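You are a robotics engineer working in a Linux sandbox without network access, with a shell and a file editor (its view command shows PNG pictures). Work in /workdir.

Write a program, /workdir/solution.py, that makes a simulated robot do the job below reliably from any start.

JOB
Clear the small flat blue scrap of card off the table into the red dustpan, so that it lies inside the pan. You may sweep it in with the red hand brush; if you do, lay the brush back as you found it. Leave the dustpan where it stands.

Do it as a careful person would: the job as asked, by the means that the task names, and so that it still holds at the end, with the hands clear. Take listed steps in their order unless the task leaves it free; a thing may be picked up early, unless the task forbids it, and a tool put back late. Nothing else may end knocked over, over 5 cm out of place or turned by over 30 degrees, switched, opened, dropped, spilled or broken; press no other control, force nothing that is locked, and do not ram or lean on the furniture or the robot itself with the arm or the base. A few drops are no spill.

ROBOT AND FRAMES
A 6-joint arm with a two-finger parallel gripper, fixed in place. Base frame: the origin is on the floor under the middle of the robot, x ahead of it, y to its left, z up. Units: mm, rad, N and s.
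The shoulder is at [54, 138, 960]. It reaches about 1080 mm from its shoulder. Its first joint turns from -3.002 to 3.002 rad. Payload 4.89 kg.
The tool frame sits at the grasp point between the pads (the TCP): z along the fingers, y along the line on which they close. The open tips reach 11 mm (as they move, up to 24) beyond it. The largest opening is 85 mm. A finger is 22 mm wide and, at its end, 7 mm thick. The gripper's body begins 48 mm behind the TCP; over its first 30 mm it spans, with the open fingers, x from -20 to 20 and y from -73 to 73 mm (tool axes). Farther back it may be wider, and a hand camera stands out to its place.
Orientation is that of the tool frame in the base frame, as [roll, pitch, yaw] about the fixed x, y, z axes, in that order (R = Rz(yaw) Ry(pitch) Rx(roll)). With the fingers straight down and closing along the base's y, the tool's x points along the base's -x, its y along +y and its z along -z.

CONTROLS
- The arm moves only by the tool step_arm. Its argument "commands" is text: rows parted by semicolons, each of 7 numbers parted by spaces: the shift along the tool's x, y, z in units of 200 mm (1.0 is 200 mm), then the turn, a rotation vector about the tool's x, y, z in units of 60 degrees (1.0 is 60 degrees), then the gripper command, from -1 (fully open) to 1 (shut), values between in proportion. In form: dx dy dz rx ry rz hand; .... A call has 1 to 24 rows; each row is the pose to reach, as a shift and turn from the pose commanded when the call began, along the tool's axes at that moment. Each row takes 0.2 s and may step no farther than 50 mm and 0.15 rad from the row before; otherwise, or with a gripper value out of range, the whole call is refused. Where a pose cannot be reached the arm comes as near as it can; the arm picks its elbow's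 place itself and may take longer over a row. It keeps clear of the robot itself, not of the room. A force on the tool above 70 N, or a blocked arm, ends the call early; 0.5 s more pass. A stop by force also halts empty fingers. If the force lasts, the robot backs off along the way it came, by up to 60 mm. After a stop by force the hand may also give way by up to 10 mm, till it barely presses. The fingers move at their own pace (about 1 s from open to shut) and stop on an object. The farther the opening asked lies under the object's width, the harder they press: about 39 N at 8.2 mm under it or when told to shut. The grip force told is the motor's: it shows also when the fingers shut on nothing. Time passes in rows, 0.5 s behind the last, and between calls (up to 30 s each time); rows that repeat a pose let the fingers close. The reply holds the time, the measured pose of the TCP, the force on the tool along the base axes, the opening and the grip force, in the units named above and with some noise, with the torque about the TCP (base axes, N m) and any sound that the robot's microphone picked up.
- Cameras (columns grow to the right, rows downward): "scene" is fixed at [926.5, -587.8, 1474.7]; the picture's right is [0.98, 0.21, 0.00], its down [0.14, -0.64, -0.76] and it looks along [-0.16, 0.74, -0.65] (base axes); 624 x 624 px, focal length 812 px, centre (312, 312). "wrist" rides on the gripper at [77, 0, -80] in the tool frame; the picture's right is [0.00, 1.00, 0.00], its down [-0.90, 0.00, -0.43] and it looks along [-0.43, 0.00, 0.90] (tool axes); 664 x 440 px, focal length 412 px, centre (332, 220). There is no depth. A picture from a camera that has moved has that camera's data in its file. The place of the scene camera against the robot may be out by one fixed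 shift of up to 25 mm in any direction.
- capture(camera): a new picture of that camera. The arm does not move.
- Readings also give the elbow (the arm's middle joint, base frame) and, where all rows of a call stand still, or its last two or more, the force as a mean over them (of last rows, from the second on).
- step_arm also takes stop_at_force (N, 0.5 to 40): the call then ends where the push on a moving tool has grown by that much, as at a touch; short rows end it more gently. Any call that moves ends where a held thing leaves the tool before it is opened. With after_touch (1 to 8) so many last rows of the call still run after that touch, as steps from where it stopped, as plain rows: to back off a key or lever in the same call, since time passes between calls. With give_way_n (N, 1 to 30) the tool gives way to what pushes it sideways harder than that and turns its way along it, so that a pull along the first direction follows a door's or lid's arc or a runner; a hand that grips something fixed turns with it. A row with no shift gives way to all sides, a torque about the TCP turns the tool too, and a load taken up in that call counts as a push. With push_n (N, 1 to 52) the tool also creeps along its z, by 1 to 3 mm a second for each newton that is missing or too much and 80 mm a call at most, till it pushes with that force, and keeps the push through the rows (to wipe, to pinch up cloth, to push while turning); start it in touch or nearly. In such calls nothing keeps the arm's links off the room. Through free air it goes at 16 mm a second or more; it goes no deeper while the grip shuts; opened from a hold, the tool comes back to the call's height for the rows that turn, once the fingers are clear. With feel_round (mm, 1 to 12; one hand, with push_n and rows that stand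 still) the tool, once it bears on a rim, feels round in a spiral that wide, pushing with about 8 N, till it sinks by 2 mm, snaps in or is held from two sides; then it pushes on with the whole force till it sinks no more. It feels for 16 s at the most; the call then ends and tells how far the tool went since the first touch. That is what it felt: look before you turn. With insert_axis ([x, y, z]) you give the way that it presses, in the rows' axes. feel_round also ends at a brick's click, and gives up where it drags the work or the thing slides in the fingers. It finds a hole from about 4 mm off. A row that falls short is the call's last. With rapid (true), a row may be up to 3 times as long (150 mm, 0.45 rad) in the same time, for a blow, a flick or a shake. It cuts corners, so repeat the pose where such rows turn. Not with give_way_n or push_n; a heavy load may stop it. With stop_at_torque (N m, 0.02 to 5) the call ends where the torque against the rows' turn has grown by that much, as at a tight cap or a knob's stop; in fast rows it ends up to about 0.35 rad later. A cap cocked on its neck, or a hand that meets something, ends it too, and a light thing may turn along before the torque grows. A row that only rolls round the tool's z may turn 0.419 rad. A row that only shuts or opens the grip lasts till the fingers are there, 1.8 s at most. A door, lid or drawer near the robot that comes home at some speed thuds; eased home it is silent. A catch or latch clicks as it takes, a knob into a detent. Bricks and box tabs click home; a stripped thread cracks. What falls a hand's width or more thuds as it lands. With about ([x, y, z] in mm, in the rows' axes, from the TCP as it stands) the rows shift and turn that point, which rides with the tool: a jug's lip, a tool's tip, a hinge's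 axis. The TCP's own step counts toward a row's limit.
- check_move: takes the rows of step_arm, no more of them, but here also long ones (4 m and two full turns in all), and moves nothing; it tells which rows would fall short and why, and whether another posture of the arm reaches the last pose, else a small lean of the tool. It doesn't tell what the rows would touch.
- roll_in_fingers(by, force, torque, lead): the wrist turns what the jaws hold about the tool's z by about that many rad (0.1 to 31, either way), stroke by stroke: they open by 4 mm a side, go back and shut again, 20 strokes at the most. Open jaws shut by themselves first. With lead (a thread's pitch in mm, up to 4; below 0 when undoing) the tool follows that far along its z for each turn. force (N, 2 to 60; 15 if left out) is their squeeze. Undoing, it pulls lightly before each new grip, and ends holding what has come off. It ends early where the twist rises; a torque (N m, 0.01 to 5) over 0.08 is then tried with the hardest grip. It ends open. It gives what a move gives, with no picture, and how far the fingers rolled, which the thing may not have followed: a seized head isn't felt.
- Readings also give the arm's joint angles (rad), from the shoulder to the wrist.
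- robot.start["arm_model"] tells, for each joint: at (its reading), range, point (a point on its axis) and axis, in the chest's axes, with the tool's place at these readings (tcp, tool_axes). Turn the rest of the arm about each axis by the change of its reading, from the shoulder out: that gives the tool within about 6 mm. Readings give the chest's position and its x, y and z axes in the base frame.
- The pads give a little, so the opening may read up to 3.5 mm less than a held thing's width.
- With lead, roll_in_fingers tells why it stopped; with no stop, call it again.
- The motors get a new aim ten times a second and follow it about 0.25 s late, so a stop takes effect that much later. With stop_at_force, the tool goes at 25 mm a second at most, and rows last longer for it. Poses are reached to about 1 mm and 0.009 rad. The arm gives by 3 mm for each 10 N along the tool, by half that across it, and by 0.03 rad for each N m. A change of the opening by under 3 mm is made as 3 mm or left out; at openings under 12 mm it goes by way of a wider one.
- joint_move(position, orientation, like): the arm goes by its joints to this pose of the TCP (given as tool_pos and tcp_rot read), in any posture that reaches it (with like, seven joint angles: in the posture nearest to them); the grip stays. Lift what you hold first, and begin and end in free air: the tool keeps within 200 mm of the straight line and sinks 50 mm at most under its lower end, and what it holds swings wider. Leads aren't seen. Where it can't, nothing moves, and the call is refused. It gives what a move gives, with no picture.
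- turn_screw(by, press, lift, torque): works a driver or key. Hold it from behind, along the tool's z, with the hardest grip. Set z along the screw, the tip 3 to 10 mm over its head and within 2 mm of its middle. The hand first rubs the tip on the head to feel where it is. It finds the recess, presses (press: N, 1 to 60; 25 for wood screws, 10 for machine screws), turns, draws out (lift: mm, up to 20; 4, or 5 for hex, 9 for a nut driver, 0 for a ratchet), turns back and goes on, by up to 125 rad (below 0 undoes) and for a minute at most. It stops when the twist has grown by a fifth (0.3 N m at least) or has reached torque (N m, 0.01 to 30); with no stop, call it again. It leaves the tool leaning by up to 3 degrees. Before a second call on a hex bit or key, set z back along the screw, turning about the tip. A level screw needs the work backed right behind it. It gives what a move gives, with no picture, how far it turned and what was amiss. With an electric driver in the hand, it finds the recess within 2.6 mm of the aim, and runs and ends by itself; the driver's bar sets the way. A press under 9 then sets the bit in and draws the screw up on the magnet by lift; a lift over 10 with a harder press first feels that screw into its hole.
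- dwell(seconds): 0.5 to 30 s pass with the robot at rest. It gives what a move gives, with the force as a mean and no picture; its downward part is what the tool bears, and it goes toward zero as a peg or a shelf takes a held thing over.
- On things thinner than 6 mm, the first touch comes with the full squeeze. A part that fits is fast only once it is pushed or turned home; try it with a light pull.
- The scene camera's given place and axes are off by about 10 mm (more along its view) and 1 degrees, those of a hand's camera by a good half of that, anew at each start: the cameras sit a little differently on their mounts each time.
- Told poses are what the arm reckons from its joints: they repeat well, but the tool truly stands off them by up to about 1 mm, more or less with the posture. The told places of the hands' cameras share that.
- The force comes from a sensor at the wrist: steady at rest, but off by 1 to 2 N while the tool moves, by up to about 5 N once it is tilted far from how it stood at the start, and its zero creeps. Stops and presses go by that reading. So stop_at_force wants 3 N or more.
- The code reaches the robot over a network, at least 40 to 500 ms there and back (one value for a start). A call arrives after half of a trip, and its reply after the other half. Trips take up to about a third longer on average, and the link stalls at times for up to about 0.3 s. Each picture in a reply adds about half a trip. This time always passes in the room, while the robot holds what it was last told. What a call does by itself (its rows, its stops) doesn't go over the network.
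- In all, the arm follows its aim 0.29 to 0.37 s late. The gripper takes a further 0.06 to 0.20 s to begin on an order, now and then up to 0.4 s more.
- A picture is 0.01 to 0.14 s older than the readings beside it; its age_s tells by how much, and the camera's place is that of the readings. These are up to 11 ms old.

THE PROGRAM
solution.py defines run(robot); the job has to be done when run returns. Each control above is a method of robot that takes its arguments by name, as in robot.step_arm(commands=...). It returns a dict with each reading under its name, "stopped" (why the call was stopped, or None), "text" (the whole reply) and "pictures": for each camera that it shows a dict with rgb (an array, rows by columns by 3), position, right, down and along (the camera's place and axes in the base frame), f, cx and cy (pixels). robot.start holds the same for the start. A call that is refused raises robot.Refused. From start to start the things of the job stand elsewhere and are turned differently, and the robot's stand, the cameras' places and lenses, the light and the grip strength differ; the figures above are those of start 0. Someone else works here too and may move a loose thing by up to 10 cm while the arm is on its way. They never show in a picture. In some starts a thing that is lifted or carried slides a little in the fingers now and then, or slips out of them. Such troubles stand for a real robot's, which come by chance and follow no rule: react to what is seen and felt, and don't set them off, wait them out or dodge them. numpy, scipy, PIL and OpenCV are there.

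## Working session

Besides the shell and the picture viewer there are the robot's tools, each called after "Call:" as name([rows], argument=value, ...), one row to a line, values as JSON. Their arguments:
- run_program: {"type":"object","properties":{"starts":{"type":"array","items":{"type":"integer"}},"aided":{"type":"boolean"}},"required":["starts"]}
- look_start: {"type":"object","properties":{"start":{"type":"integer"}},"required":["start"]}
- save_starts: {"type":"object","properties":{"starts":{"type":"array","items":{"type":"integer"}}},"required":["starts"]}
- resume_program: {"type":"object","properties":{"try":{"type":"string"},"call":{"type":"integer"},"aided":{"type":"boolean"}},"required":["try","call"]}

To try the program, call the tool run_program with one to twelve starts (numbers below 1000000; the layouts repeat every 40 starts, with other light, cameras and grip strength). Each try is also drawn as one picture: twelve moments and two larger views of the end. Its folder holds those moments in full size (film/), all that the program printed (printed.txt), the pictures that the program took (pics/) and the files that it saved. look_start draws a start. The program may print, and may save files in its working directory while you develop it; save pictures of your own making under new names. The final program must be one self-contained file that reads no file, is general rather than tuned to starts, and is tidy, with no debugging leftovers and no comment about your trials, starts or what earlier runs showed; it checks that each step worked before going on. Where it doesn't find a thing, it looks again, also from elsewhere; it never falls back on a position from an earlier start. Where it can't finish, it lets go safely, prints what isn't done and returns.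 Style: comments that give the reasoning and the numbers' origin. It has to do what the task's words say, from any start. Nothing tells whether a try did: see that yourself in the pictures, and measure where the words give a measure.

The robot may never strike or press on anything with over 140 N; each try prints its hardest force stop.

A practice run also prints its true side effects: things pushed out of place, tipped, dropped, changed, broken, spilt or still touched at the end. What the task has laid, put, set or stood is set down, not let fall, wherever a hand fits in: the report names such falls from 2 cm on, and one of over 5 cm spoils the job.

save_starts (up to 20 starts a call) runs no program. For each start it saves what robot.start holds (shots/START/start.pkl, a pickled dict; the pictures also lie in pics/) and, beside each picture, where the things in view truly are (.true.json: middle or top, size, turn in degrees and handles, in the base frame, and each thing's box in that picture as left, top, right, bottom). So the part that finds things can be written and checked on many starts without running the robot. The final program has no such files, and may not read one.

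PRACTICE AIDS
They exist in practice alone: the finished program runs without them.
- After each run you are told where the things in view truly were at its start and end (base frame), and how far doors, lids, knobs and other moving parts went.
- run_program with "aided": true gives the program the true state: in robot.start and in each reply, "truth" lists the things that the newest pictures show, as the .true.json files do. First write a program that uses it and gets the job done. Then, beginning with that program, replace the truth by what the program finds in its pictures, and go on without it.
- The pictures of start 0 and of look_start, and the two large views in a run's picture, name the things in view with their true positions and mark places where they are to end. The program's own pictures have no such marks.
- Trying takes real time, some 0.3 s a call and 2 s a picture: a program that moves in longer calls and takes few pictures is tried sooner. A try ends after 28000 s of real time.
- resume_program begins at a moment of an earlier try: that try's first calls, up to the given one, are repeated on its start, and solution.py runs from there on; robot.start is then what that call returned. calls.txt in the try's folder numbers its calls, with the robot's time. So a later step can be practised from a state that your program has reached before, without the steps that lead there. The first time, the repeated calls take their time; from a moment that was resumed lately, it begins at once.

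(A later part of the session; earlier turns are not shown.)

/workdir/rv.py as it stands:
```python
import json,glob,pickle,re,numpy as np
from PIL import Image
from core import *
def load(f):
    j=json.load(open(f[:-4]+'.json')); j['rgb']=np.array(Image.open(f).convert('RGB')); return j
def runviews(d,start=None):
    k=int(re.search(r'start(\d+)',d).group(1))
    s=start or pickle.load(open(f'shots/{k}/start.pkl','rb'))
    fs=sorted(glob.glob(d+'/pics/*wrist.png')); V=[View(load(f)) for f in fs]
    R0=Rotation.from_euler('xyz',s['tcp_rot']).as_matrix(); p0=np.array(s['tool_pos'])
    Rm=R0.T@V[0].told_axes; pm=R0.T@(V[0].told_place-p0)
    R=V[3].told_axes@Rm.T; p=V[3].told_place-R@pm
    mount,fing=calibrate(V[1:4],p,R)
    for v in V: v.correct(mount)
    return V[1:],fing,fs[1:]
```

```bash
cd /workdir && time python showob.py 008_start44:2 011_start14:2 011_start14:4 011_start66:9 011_start8:6 015_start66:6 015_start66:10 015_start88:6 015_start98:2 008_start58:10 015_start52:2 015_start46:3
```

```text
008_start44:2 5 ['003', '005', '008', '010', '013'] (array([156.,   0.]), 22, 28) None
    0.0 [15. 15. 15. 15. 15. 18. 24. 24. 26. 27. 27. 53. 53. 53. 55. 55. 55. 53. 53. 27. 15. 15. 15. 15.]
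011_start14:2 5 ['003', '005', '007', '010', '012'] (array([49.,  0.]), 22, 55) None
    -57.0 [15. 15. 15. 15. 15. 15. 15. 15. 15. 15. 31. 31. 31. 31. 30. 17. 15. 15. 15. 15. 15. 31. 53. 53. 53. 53. 53. 53. 53. 53. 25. 15. 15. 15. 15.]
011_start14:4 5 ['026', '028', '030', '033', '035'] (array([57.,  0.]), 22, 40) None
    -57.0 [15. 15. 15. 18. 31. 31. 31. 31. 30. 15. 15. 15. 15. 15. 15. 15. 27. 53. 53. 53. 53. 53. 53. 53. 53. 22. 15. 15. 15.]
011_start66:9 4 ['119', '121', '123', '125'] (array([11.,  0.]), 22, 31) None
    0.0 [15. 15. 15. 15. 15. 15. 15. 15. 15. 15. 15. 15. 15. 15. 15. 18. 32. 53. 53. 53. 55. 55. 55. 54. 53. 27. 15. 15. 15. 15.]
011_start8:6 5 ['062', '064', '067', '069', '072'] (array([57.,  0.]), 22, 22) None
    -57.0 [15. 15. 15. 15. 15. 15. 15. 15. 15. 15. 15. 15. 15. 15. 15. 15. 15. 15. 15. 15. 15. 15. 15. 15. 15. 15. 15. 15. 15. 15. 15. 15. 15. 15. 15. 15. 15. 25. 53. 53. 53. 53. 53. 53. 53. 53. 27. 15. 15.
 15.]
015_start66:6 5 ['061', '063', '066', '068', '071'] (array([3., 0.]), 22, 40) None
    0.0 [15. 15. 15. 15. 15. 15. 15. 15. 15. 15. 15. 15. 15. 15. 15. 26. 51. 51. 51. 51. 51. 51. 51. 51. 23. 15. 15. 15. 15.]
015_start66:10 5 ['124', '126', '128', '130', '133'] (array([88.,  0.]), 35, 31) None
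    57.0 [15. 15. 15. 15. 15. 15. 15. 15. 15. 15. 15. 15. 17. 17. 17. 27. 27. 52. 52. 52. 52. 52. 52. 52. 52. 52. 39. 15. 15. 15.]
015_start88:6 5 ['054', '057', '059', '062', '064'] (array([-35.,   0.]), 35, 14) None
    29.0 [15. 15. 15. 15. 18. 18. 18. 15. 15. 15. 15. 15. 15. 15. 15. 15. 15. 15. 15. 15. 15. 15. 15. 15. 15. 15. 15. 15. 15. 15. 15. 15. 15. 15. 15. 15. 15. 41. 53. 53. 53. 53. 53. 53. 53. 53. 53. 21. 15.
 15.]
015_start98:2 5 ['003', '005', '008', '010', '013'] (array([-4.,  0.]), 35, 22) None
    0.0 [15. 15. 15. 15. 15. 15. 15. 15. 15. 15. 40. 52. 52. 52. 52. 52. 52. 52. 52. 52. 21. 15. 15. 15.]
008_start58:10 5 ['113', '115', '117', '120', '122'] (array([87.,  0.]), 22, 28) None
    57.0 [15. 15. 15. 15. 15. 15. 15. 15. 15. 15. 15. 18. 18. 18. 18. 17. 16. 27. 53. 53. 53. 53. 53. 53. 53. 53. 29. 15. 15. 15.]
015_start52:2 5 ['003', '005', '008', '010', '013'] (array([-3.,  0.]), 22, 30) None
    0.0 [15. 15. 15. 15. 15. 15. 15. 15. 15. 15. 15. 15. 15. 15. 15. 15. 15. 15. 15. 15. 15. 15. 15. 15. 15. 15. 15. 15. 15.]
015_start46:3 4 ['031', '033', '035', '038'] (array([-50.,   0.]), 22, 28) None
    0.0 [15. 15. 15. 15. 15. 15. 15. 15. 15. 15. 15. 15. 15. 15. 15. 15. 15. 15. 15. 15. 15. 15. 15. 15. 15.]
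real	0m9.140s
user	0m8.599s
sys	0m0.422s
```

View /tmp/a.png

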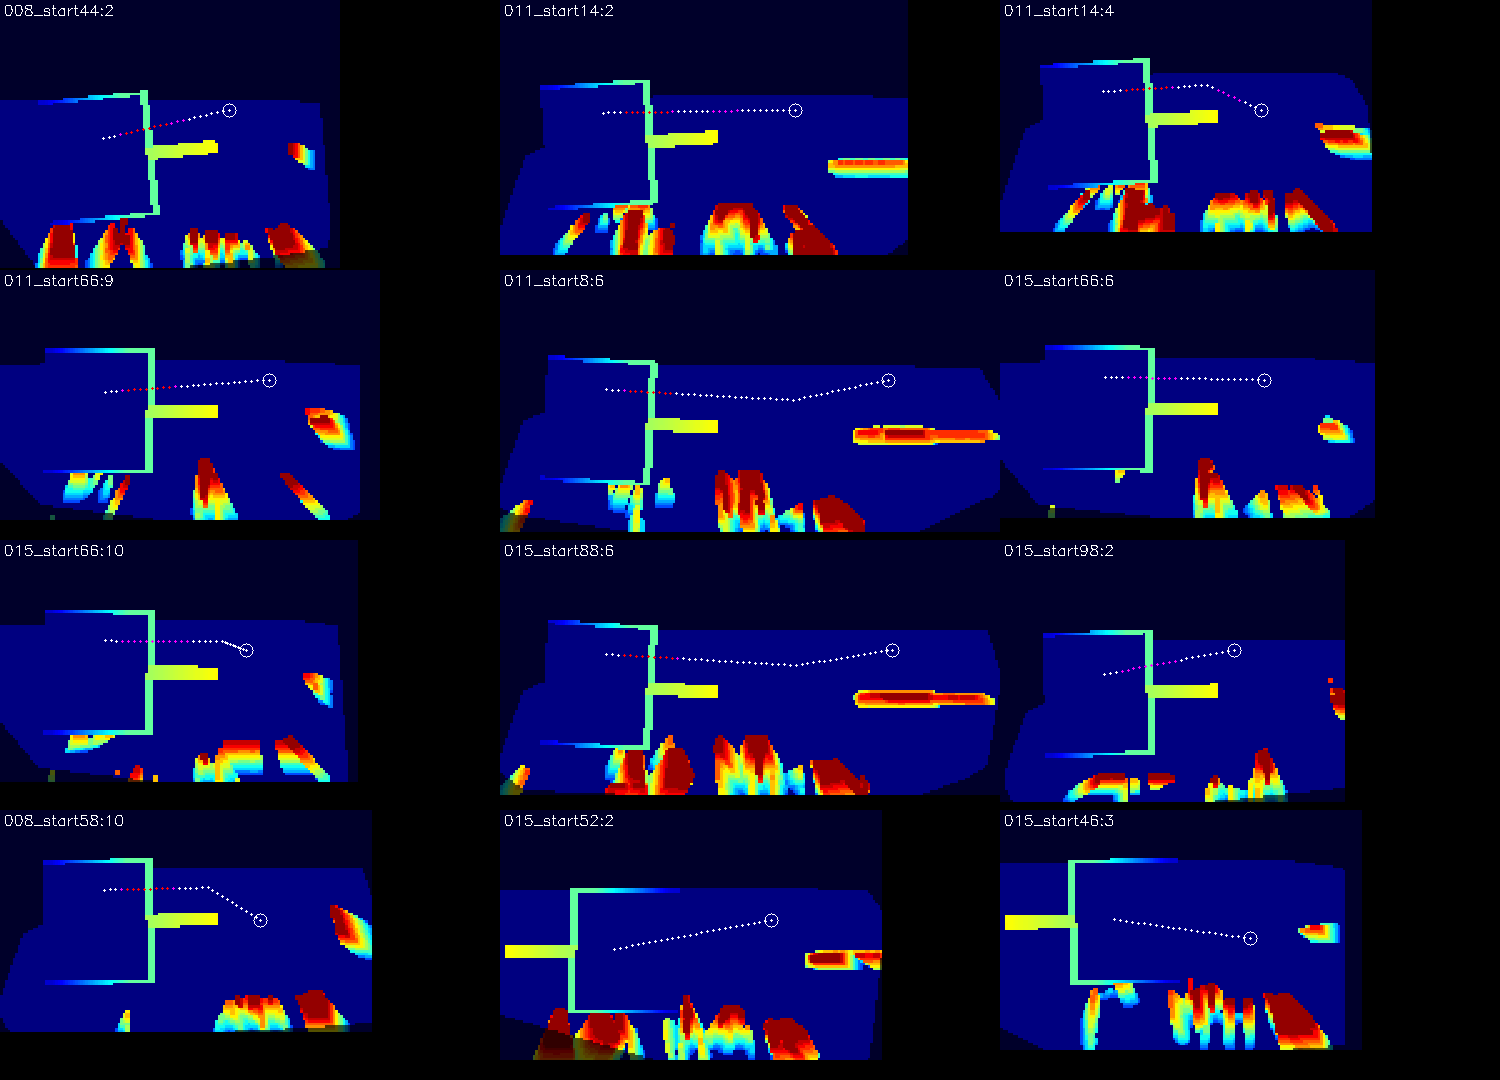

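```bash
cd /workdir && sed -n 1,430p core.py
```

```text
"""Clear the blue scrap of card into the red dustpan.

The scrap is a stiff 4 mm slab, so the fingers lift it with a light pinch and set it down on
the pan's floor. That works whichever way the pan faces, and brush and pan stay untouched.
If it lies too far out or too near a neighbour, the fingertips first draw it into the open.

Units are mm, rad and N. A pose of the hand is [x, y, z, yaw, tilt]: the TCP's place, a turn
about the vertical (0: camera on the robot's side) and a lean about the closing line (positive:
fingers pointing away from the camera's side). So both fingertips are always level.
"""
from itertools import product

import cv2
import numpy as np
from scipy import ndimage
from scipy.optimize import least_squares, minimize
from scipy.spatial.transform import Rotation

UP = np.array([0.0, 0.0, 1.0])

# ---- The robot, from its description and its arm model ----
ARM_BASE = np.array([60.0, 0.0, 960.0])  # on the first joint's axis, at shoulder height
WRIST_LINKS = (242.0, 100.0, 133.0)      # from the TCP back along the last three joints' axes
MAX_SPAN = 803.0                         # upper arm and forearm are 817: keep the elbow bent
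MAX_ROLL = 2.95                          # the last joint ends at 3.054
CAMERA = np.array([77.0, 0.0, -80.0])    # the wrist camera in the tool frame
CAMERA_DOWN = -0.444                     # the tilt at which it looks straight down
SHUT, FULL_OPEN = 0.0, 85.0
# Per open finger, the rounded corners that show highest and innermost in the wrist picture.
TIP_CORNERS = np.array([[11.5, -45, 8], [-10, -43.2, 9], [11.5, 45, 8], [-10, 43.2, 9]])

# ---- The things' shapes, as measured ----
SCRAP_SIZE = np.array([35.0, 22.0, 4.0])
# The pan's frame: origin on the table under the middle of its floor, x toward the lip.
# Each part is the hull of its corners (x, +-y, z).
PAN_TRAY = [(-75, 122, 0), (-82, 122, 50), (-32, 122, 50), (122, 122, 3)]
PAN_HANDLE = [(-82, 11, 35), (-82, 11, 48), (-208, 9, 46), (-208, 9, 58)]
PAN_LIP = [(90, 120, 3), (133, 120, 0)]
PAN_FLOOR, PAN_WALL = 4.0, 48.0          # their heights over the table, by touch
# A scrap whose middle is between these corners lies on the floor, well behind the lip.
PAN_INSIDE = np.array([[-66.0, -96.0], [55.0, 96.0]])

# ---- Margins ----
GAP = 14.0      # opening beyond the scrap: 7 a side, against an aim good to about 2
SQUEEZE = 2.0   # about 20 N, the lightest firm hold that these jaws have
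ROOM = 12.0     # kept round the moving hand: twice the error of the obstacle map
SKIM = 4.0      # over the pan, whose heights are exact: so no slip into it falls over 50
LIFT = 15.0     # the least height of carrying, twice that of the pan's lip
TOUCH = 3.5     # just above the force sensor's noise in motion
PRESS = 4.0     # past the first touch: arm and fingers yield, leaving 6 to 13 N on the scrap
ATTEMPTS = 12


class Setback(Exception):
    """A step did not work; the job goes on from a new look at the table."""


# ------------------------------------------------------------------ geometry

def turn(yaw):
    c, s = np.cos(yaw), np.sin(yaw)
    return np.array([[c, -s, 0], [s, c, 0], [0, 0, 1.0]])


def axes(pose):
    """The tool's axes, as columns, at a pose."""
    c, s = np.cos(pose[4]), np.sin(pose[4])
    return turn(pose[3]) @ np.array([[-c, 0, s], [0, 1, 0], [-s, 0, -c]])


def shifted(pose, by):
    return np.r_[pose[:3] + by, pose[3:]]


def backed(pose, distance):
    """The pose that lies so far back along the fingers."""
    return shifted(pose, -distance * axes(pose)[:, 2])


def in_steps(path, stride):
    """The path with poses added, so that no step exceeds the stride or 0.12 rad."""
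    steps = [path[0]]
    for start, end in zip(path, path[1:]):
        count = max(np.linalg.norm((end - start)[:3]) / stride,
                    np.linalg.norm((end - start)[3:]) / 0.12)  # a row may turn 0.15
        steps += list(np.linspace(start, end, int(count) + 2)[1:])
    return steps


def wrapped(angle, period):
    return (angle + period / 2) % period - period / 2


def posture(pose):
    """The first joint, the last joint and the span from shoulder to wrist at a pose."""
    x, _, z = axes(pose).T
    wrist = pose[:3] - WRIST_LINKS[0] * z - ARM_BASE
    first = np.arctan2(wrist[1], wrist[0]) - np.arcsin(WRIST_LINKS[2] / np.hypot(*wrist[:2]))
    side = turn(first)[:, 1]
    out = np.cross(z, side)
    out /= np.linalg.norm(out)
    # The last joint is counted on through half a turn, so that no path crosses its stop.
    roll = np.arctan2(x @ np.cross(out, z), -x @ out)
    roll = first - pose[3] + wrapped(roll - first + pose[3], 2 * np.pi)
    return first, roll, np.linalg.norm(wrist - WRIST_LINKS[1] * out - WRIST_LINKS[2] * side)


def reachable(pose):
    _, roll, span = posture(pose)
    return span < MAX_SPAN and abs(roll) < MAX_ROLL


def pulled_in(pose):
    """The pose, drawn level toward the robot as far as the arm's reach demands."""
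    inward = (ARM_BASE - pose[:3]) * [1, 1, 0]
    while posture(pose)[2] >= MAX_SPAN:
        pose = shifted(pose, 5 * inward / np.linalg.norm(inward))
    return pose


def tip_length(opening):
    """How far the tips reach beyond the TCP. They swing on 57 mm links: 11 open, 24 shut."""
    return np.sqrt(57.15 ** 2 - (opening / 2 - 5.4) ** 2) - 32.9


def pinch_point(tilt, opening):
    """The place between the fingertips (tool frame) where a flat thing's middle belongs.

    A leaning 22 mm finger presses with its lower corner, and pinches a 4 mm edge near it.
    """
    along = (11 if opening == SHUT else 8) * np.tanh(tilt / 0.2)
    sag = (11 - abs(along)) * abs(np.tan(tilt))  # that corner meets the table first
    return np.array([along, 0, tip_length(opening) + sag])


def hand_points(opening):
    """Points over the hand in the tool frame: fingers, body, camera and plug housing."""
    half = opening / 2
    levels = [-130, -80, -50, -18, 0, tip_length(opening)]
    half_x = [42, 38, 20, 18, 11, 11]
    half_y = [42, 61 + half / 4, 61 + half / 4, half + 32, half + 14, half + 7]
    points = [(a * np.interp(z, levels, half_x), b * np.interp(z, levels, half_y), z)
              for z in np.linspace(levels[0], levels[-1], 13)
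              for a in (-1, 0, 1) for b in np.linspace(-1, 1, 7)]
    points += product((60, 85, 110), (-22, 0, 22), (-115, -90, -68))
    points += product((-64, -45), (-18, 0, 18), (-105, -80, -56))
    return np.array(points, float)


def carried(points, poses):
    """Points of the hand in the base frame, at each of these poses."""
    return np.array([points @ axes(pose).T + pose[:3] for pose in poses])


def placed(points, thing):
    """Points of a thing [x, y, z of its foot, yaw] in the base frame."""
    return np.asarray(points, float) @ turn(thing[3]).T + thing[:3]


def mirrored(corners):
    return [(x, side * y, z) for x, y, z in corners for side in (-1, 1)]


# ------------------------------------------------------------------ pictures

class View:
    """A picture, its camera and its colour masks. `mount` corrects the camera's told pose."""

    def __init__(self, picture, mount=np.zeros(6)):
        self.told_place = np.array(picture["position"], float)
        self.told_axes = np.array([picture[k] for k in ("right", "down", "along")], float).T
        self.focal = picture["f"]
        self.centre = np.array([picture["cx"], picture["cy"]]) - 0.5  # in pixel indices
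        self.correct(mount)

        rgb = cv2.GaussianBlur(np.asarray(picture["rgb"], np.float32), (0, 0), 0.7)
        hue, saturation, value = cv2.split(cv2.cvtColor(rgb, cv2.COLOR_RGB2HSV))
        self.chroma = saturation * value
        # Hue and ratios to the picture's own bright level hold up under any exposure.
        bright = np.percentile(value, 93)
        self.red = ((hue < 14) | (hue > 335)) & (saturation > 0.3) & (value > 0.25 * bright)
        self.blue = rgb[..., 2] - rgb[..., 0] > 0.25 * rgb[..., 2] + 5
        self.dark = (value < 0.4 * bright) & ~self.red
        # Bristles have the wood's hue, but they are streaked where the wood is smooth.
        mean = cv2.blur(value, (7, 7))
        smooth = cv2.blur(value * value, (7, 7)) - mean * mean < (0.08 * mean) ** 2
        self.wood = (hue > 22) & (hue < 65) & (self.chroma > 0.18 * bright) & smooth
        # In warm light the floor and the white arm take on that hue too, but they stay
        # duller and paler than the table, which makes up most of the bright wood.
        lit = self.wood & (value > 0.8 * bright)
        if lit.any():
            self.wood &= self.chroma > 0.45 * np.median(self.chroma[lit])
            self.wood &= saturation > 0.6 * np.median(saturation[lit])

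    def correct(self, mount):
        self.place = self.told_place + self.told_axes @ mount[:3]
        self.axes = self.told_axes @ Rotation.from_rotvec(mount[3:]).as_matrix()

    def project(self, points):
        """Pixels (column, row); points behind the camera fall far outside the picture."""
        q = (points - self.place) @ self.axes
        return self.focal * q[..., :2] / np.maximum(q[..., 2:], 1.0) + self.centre

    def ray(self, pixels):
        offsets = (np.asarray(pixels) - self.centre) / self.focal
        return offsets @ self.axes[:, :2].T + self.axes[:, 2]

    def at_height(self, pixels, z):
        rays = self.ray(pixels)
        return self.place + rays * (z - self.place[2]) / rays[..., 2:]

    def sample(self, mask, points):
        """The mask's value at each point's pixel; False outside the picture."""
        u, v = np.moveaxis(np.round(self.project(points)).astype(int) + 1, -1, 0)
        framed = np.pad(mask, 1)
        return framed[v.clip(0, len(framed) - 1), u.clip(0, framed.shape[1] - 1)]

    def draw(self, canvas, points, value):
        corners = np.round(self.project(points).clip(-2000, 2000) * 16).astype(np.int32)
        cv2.fillConvexPoly(canvas, cv2.convexHull(corners), value, cv2.LINE_8, 4)


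def opened(mask, size):
    return cv2.morphologyEx(mask.astype(np.uint8), cv2.MORPH_OPEN, np.ones((size, size))) > 0


def grown(mask, size):
    return cv2.dilate(mask.astype(np.uint8), np.ones((size, size))) > 0


def calibrate(views, tool_place, tool_axes):
    """The wrist camera's mounting error and the mask of the open fingers.

    The camera sits up to 15 mm off its told place, more than the pinch can take. The fingers
    are the pixels that stay colourless while the table passes behind them; matching their
    tips to the tool's true shape removes the error where it counts. The tool's pose is that
    of the last view. Returns None if the tips don't show as they should.
    """
    chroma = np.max([view.chroma for view in views], axis=0)
    height, width = chroma.shape
    _, labels = cv2.connectedComponents(
        opened(chroma < 0.5 * np.median(chroma[height // 2:]), 5).astype(np.uint8))
    seen, fingers = [], np.zeros(chroma.shape, bool)
    for left, foot in ((True, labels[-1, :width // 2]), (False, labels[-1, width // 2:])):
        if not foot.any():
            return None
        finger = labels == np.bincount(foot[foot > 0]).argmax()
        rows, columns = np.nonzero(finger)
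        tip = columns[rows < rows.min() + 60]  # 60 px span the finger's end
        seen += [rows.min() - 0.5, tip.max() + 0.5 if left else tip.min() - 0.5]
        fingers |= finger
    corners = TIP_CORNERS @ tool_axes.T + tool_place
    spread = np.array([4, 4, 8, 0.008, 0.008, 0.008])  # the mount's usual error

    def misfit(scaled):
        views[-1].correct(scaled * spread)
        return np.r_[views[-1].project(corners)[range(4), [1, 0, 1, 0]] - seen, scaled]

    fit = least_squares(misfit, np.zeros(6))
    return (fit.x * spread, grown(fingers, 7)) if np.abs(fit.fun).max() < 4.5 else None


# ------------------------------------------------------------------ the scrap

SCRAP_CORNERS = np.array(list(product((-0.49, 0.49), (-0.485, 0.485), (0, 1)))) * SCRAP_SIZE
DIRECTIONS = np.array([[np.cos(a), np.sin(a)] for a in np.arange(16) * np.pi / 8])
BLUR_LOSS = 1.4  # px that a blurred edge loses to the blue threshold


def fit_scrap(view, pixels, guess, height_spread):
    """The scrap's [x, y, z, yaw] that best matches a blob's outline, and the misfit in px.

    The outline is the blob's extent in 16 directions. The height is held to the guess's
    within `height_spread`; beyond that, it follows from the scrap's size.
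    """
    outline = (pixels @ DIRECTIONS.T).max(0) + BLUR_LOSS

    def misfit(change):
        corners = view.project(placed(SCRAP_CORNERS, guess + change))
        return np.r_[(corners @ DIRECTIONS.T).max(0) - outline, change[2] / height_spread]

    fit = least_squares(misfit, np.zeros(4), x_scale=[3, 3, 9, 0.1])
    return guess + fit.x, np.sqrt(np.mean(fit.fun ** 2))


def find_scrap(view, height=None, height_spread=1000.0):
    """The [x, y, z, yaw] of the blue blob that best matches the scrap lying flat, or None."""
    count, labels, stats, centres = cv2.connectedComponentsWithStats(
        opened(view.blue, 3).astype(np.uint8))
    # The outline may be off by this share of the blob's size. With the height known, the
    # size itself rules out other things, and a corner may be hidden by the bristles.
    best, least = None, 0.035 if height is None else 0.06
    for k in range(1, count):
        left, top, width, tall, area = stats[k]
        cut_off = (min(left, top) == 0 or top + tall == len(labels)
                   or left + width == labels.shape[1])
        ray = view.ray(centres[k])
        if area < 100 or cut_off or ray[2] > -0.3:
            continue
        pixels = np.argwhere(labels == k)[:, ::-1].astype(np.int32)
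        if area < 0.9 * cv2.contourArea(cv2.convexHull(pixels)):  # hollow, like a mug
            continue
        depth = view.focal * np.sqrt(-ray[2] * SCRAP_SIZE[0] * SCRAP_SIZE[1] / area)
        z = view.place[2] + depth * ray[2] if height is None else height
        flat = view.at_height(pixels, z)
        lengthwise = np.linalg.eigh(np.cov(flat[:, :2].T))[1][:, -1]
        guess = np.r_[flat.mean(axis=0), np.arctan2(lengthwise[1], lengthwise[0])]
        scrap, misfit = fit_scrap(view, pixels, guess, height_spread)
        misfit = (misfit - 0.25) / np.sqrt(area)  # a quarter pixel is mere grain
        # A table top lies well below the hand and within the arm's working range.
        on_table = 500 < scrap[2] < 1000 and np.hypot(*(scrap[:2] - ARM_BASE[:2])) < 1150
        if misfit < least and on_table:
            best, least = scrap, misfit
    return best


# ------------------------------------------------------------------ the pan

def draw_pan(view, pan):
    """The pan as this view would show it: 1 where red, 2 on the black lip."""
    canvas = np.zeros(view.red.shape, np.uint8)
    for part, value in ((PAN_TRAY, 1), (PAN_LIP, 2), (PAN_HANDLE, 1)):
        view.draw(canvas, placed(mirrored(part), pan), value)
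    return canvas


def find_pan(views, fingers, table):
    """The pan's [x, y, z, yaw] whose outline best covers the red and the black, or None.

    `table` is a rough height to start from; the pan's size gives a better one.
    """
    votes = [[np.where(fingers, 0, 2 * mask - 1).astype(np.float32)
              for mask in (view.red, view.dark)] for view in views]

    def cover(guess):
        """Per part, the pixels that agree less those that don't, and all its pixels."""
        total = np.zeros((2, 2))
        for view, vote in zip(views, votes):
            canvas = draw_pan(view, guess)
            for k in (0, 1):
                inside = vote[k][canvas == k + 1]
                total[k] += inside.sum(), np.count_nonzero(inside)
        return total

    # The point deepest in the red is on the pan's floor: the brush is only 36 mm wide.
    depths = [ndimage.distance_transform_edt(np.pad(view.red, 1))[1:-1, 1:-1] for view in views]
    k = int(np.argmax([depth.max() for depth in depths]))
    pixel = np.unravel_index(depths[k].argmax(), depths[k].shape)[::-1]
    middle = views[k].at_height(pixel, table)
    guesses = sorted((np.r_[middle, yaw] for yaw in np.arange(16) * np.pi / 8),
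                     key=lambda guess: -cover(guess)[:, 0].sum())
    for guess in guesses[:4]:
        simplex = guess + np.vstack([np.zeros(4), np.diag([20, 20, -10, 0.2])])
        fit = minimize(lambda g: -cover(g)[:, 0].sum(), guess, method="Nelder-Mead",
                       options=dict(initial_simplex=simplex, xatol=0.3, fatol=30)).x
        agree, area = cover(fit).T
        if area.min() > 1000 and np.all(agree > [0.8, 0.3] * area):
            return fit
    return None


def in_pan(scrap, pan):
    place = ((scrap[:3] - pan[:3]) @ turn(pan[3]))[:2]
    return bool(np.all((PAN_INSIDE[0] < place) & (place < PAN_INSIDE[1])))


def pan_profile(points, pan):
    """The underside and the top of the pan's walls and handle over these places.

    The top is 0 on its floor and lip, and -1 beside the pan.
    """
    x, y, _ = np.moveaxis((points - pan[:3]) @ turn(pan[3]), -1, 0)
    y = np.abs(y)
    tray = (x > -85) & (x < 135) & (y < 125)
    wall = tray & ((y > 117) | (x < -70))  # the comb on the back wall counts as wall
    handle = (x < -70) & (x > -212) & (y < 13)
    top = np.select([handle, wall, tray], [np.interp(x, [-210, -80], [64, 55]),
                                           np.interp(x, [-32, 122], [PAN_WALL, 8]), 0], -1)
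    return np.where(handle & ~tray, np.interp(x, [-210, -80], [42, 31]), 0), top


# ------------------------------------------------------------------ free space and planning

class Obstacles:
    """A map of the table round the scrap and the pan, and of what stands on it.

    A cell is taken if every view of it shows the same kind of thing there, red or other,
    rather than the bare table or floor behind. What is taken counts down to the table.
    The pan, being hollow, comes from its model.
    """

    CELL = 5.0
    HEIGHT = 100.0  # above this the hand is over the brush (78), a mug (92) and the like

    def __init__(self, views, fingers, scrap, pan):
        low = np.minimum(scrap[:2], pan[:2]) - 220
        high = np.maximum(scrap[:2], pan[:2]) + 220
        self.origin = np.r_[low, pan[2]]
        shape = (np.r_[high - low, self.HEIGHT] / self.CELL).astype(int) + 1
        cells = self.origin + self.CELL * np.moveaxis(np.indices(shape), 0, -1)
        ground = cells[:, :, 0]

        # The table's top: wood at the same spot from two sides, which the floor can't mimic.
        wood = sum(view.sample(view.wood & ~fingers, ground).astype(int) for view in views) > 1
        outline = cv2.convexHull(np.argwhere(opened(wood, 7))[:, ::-1].astype(np.int32))
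        table = cv2.fillConvexPoly(np.zeros(wood.shape, np.uint8), outline, 1)
        corners = ground[outline[:, 0, 1], outline[:, 0, 0]]
        # Only on the robot's side of it does the floor show.
        corners = np.vstack([corners, corners + (corners - ARM_BASE) * [1, 1, 0]])

        seen, red, other = np.zeros((3, *shape), int)
        for view in views:
            over_table = np.zeros(view.red.shape, np.uint8)
            view.draw(over_table, corners, 1)
            view.draw(over_table, placed(SCRAP_CORNERS * [1.3, 1.5, 1], scrap), 0)
            known = ~fingers & ~grown(draw_pan(view, pan), 15)
            # Opening drops mere edges; filling keeps glints and wood-coloured contents.
            reddish = ndimage.binary_fill_holes(grown(view.red, 5))
            things = (over_table > 0) & ~view.wood & ~reddish & known
            things = opened(ndimage.binary_fill_holes(things) & (over_table > 0), 11)
            seen += view.sample(known, cells)
            red += view.sample(known & reddish, cells)
            other += view.sample(known & grown(things, 5), cells)
        taken = (seen > 1) & (np.maximum(red, other) == seen)  # one view gives no depth
        levels = np.arange(shape[2]) * self.CELL
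        # What hangs in mid-air, higher than the brush's back begins, is a chance overlap.
        pieces, _ = ndimage.label(taken, np.ones((3, 3, 3)))
        taken &= np.isin(pieces, pieces[..., levels < 70])
        heights = ndimage.grey_opening((taken * levels).max(axis=2), size=2)
        heights[heights < 20] = 0  # shadows and fringes of bristles
```

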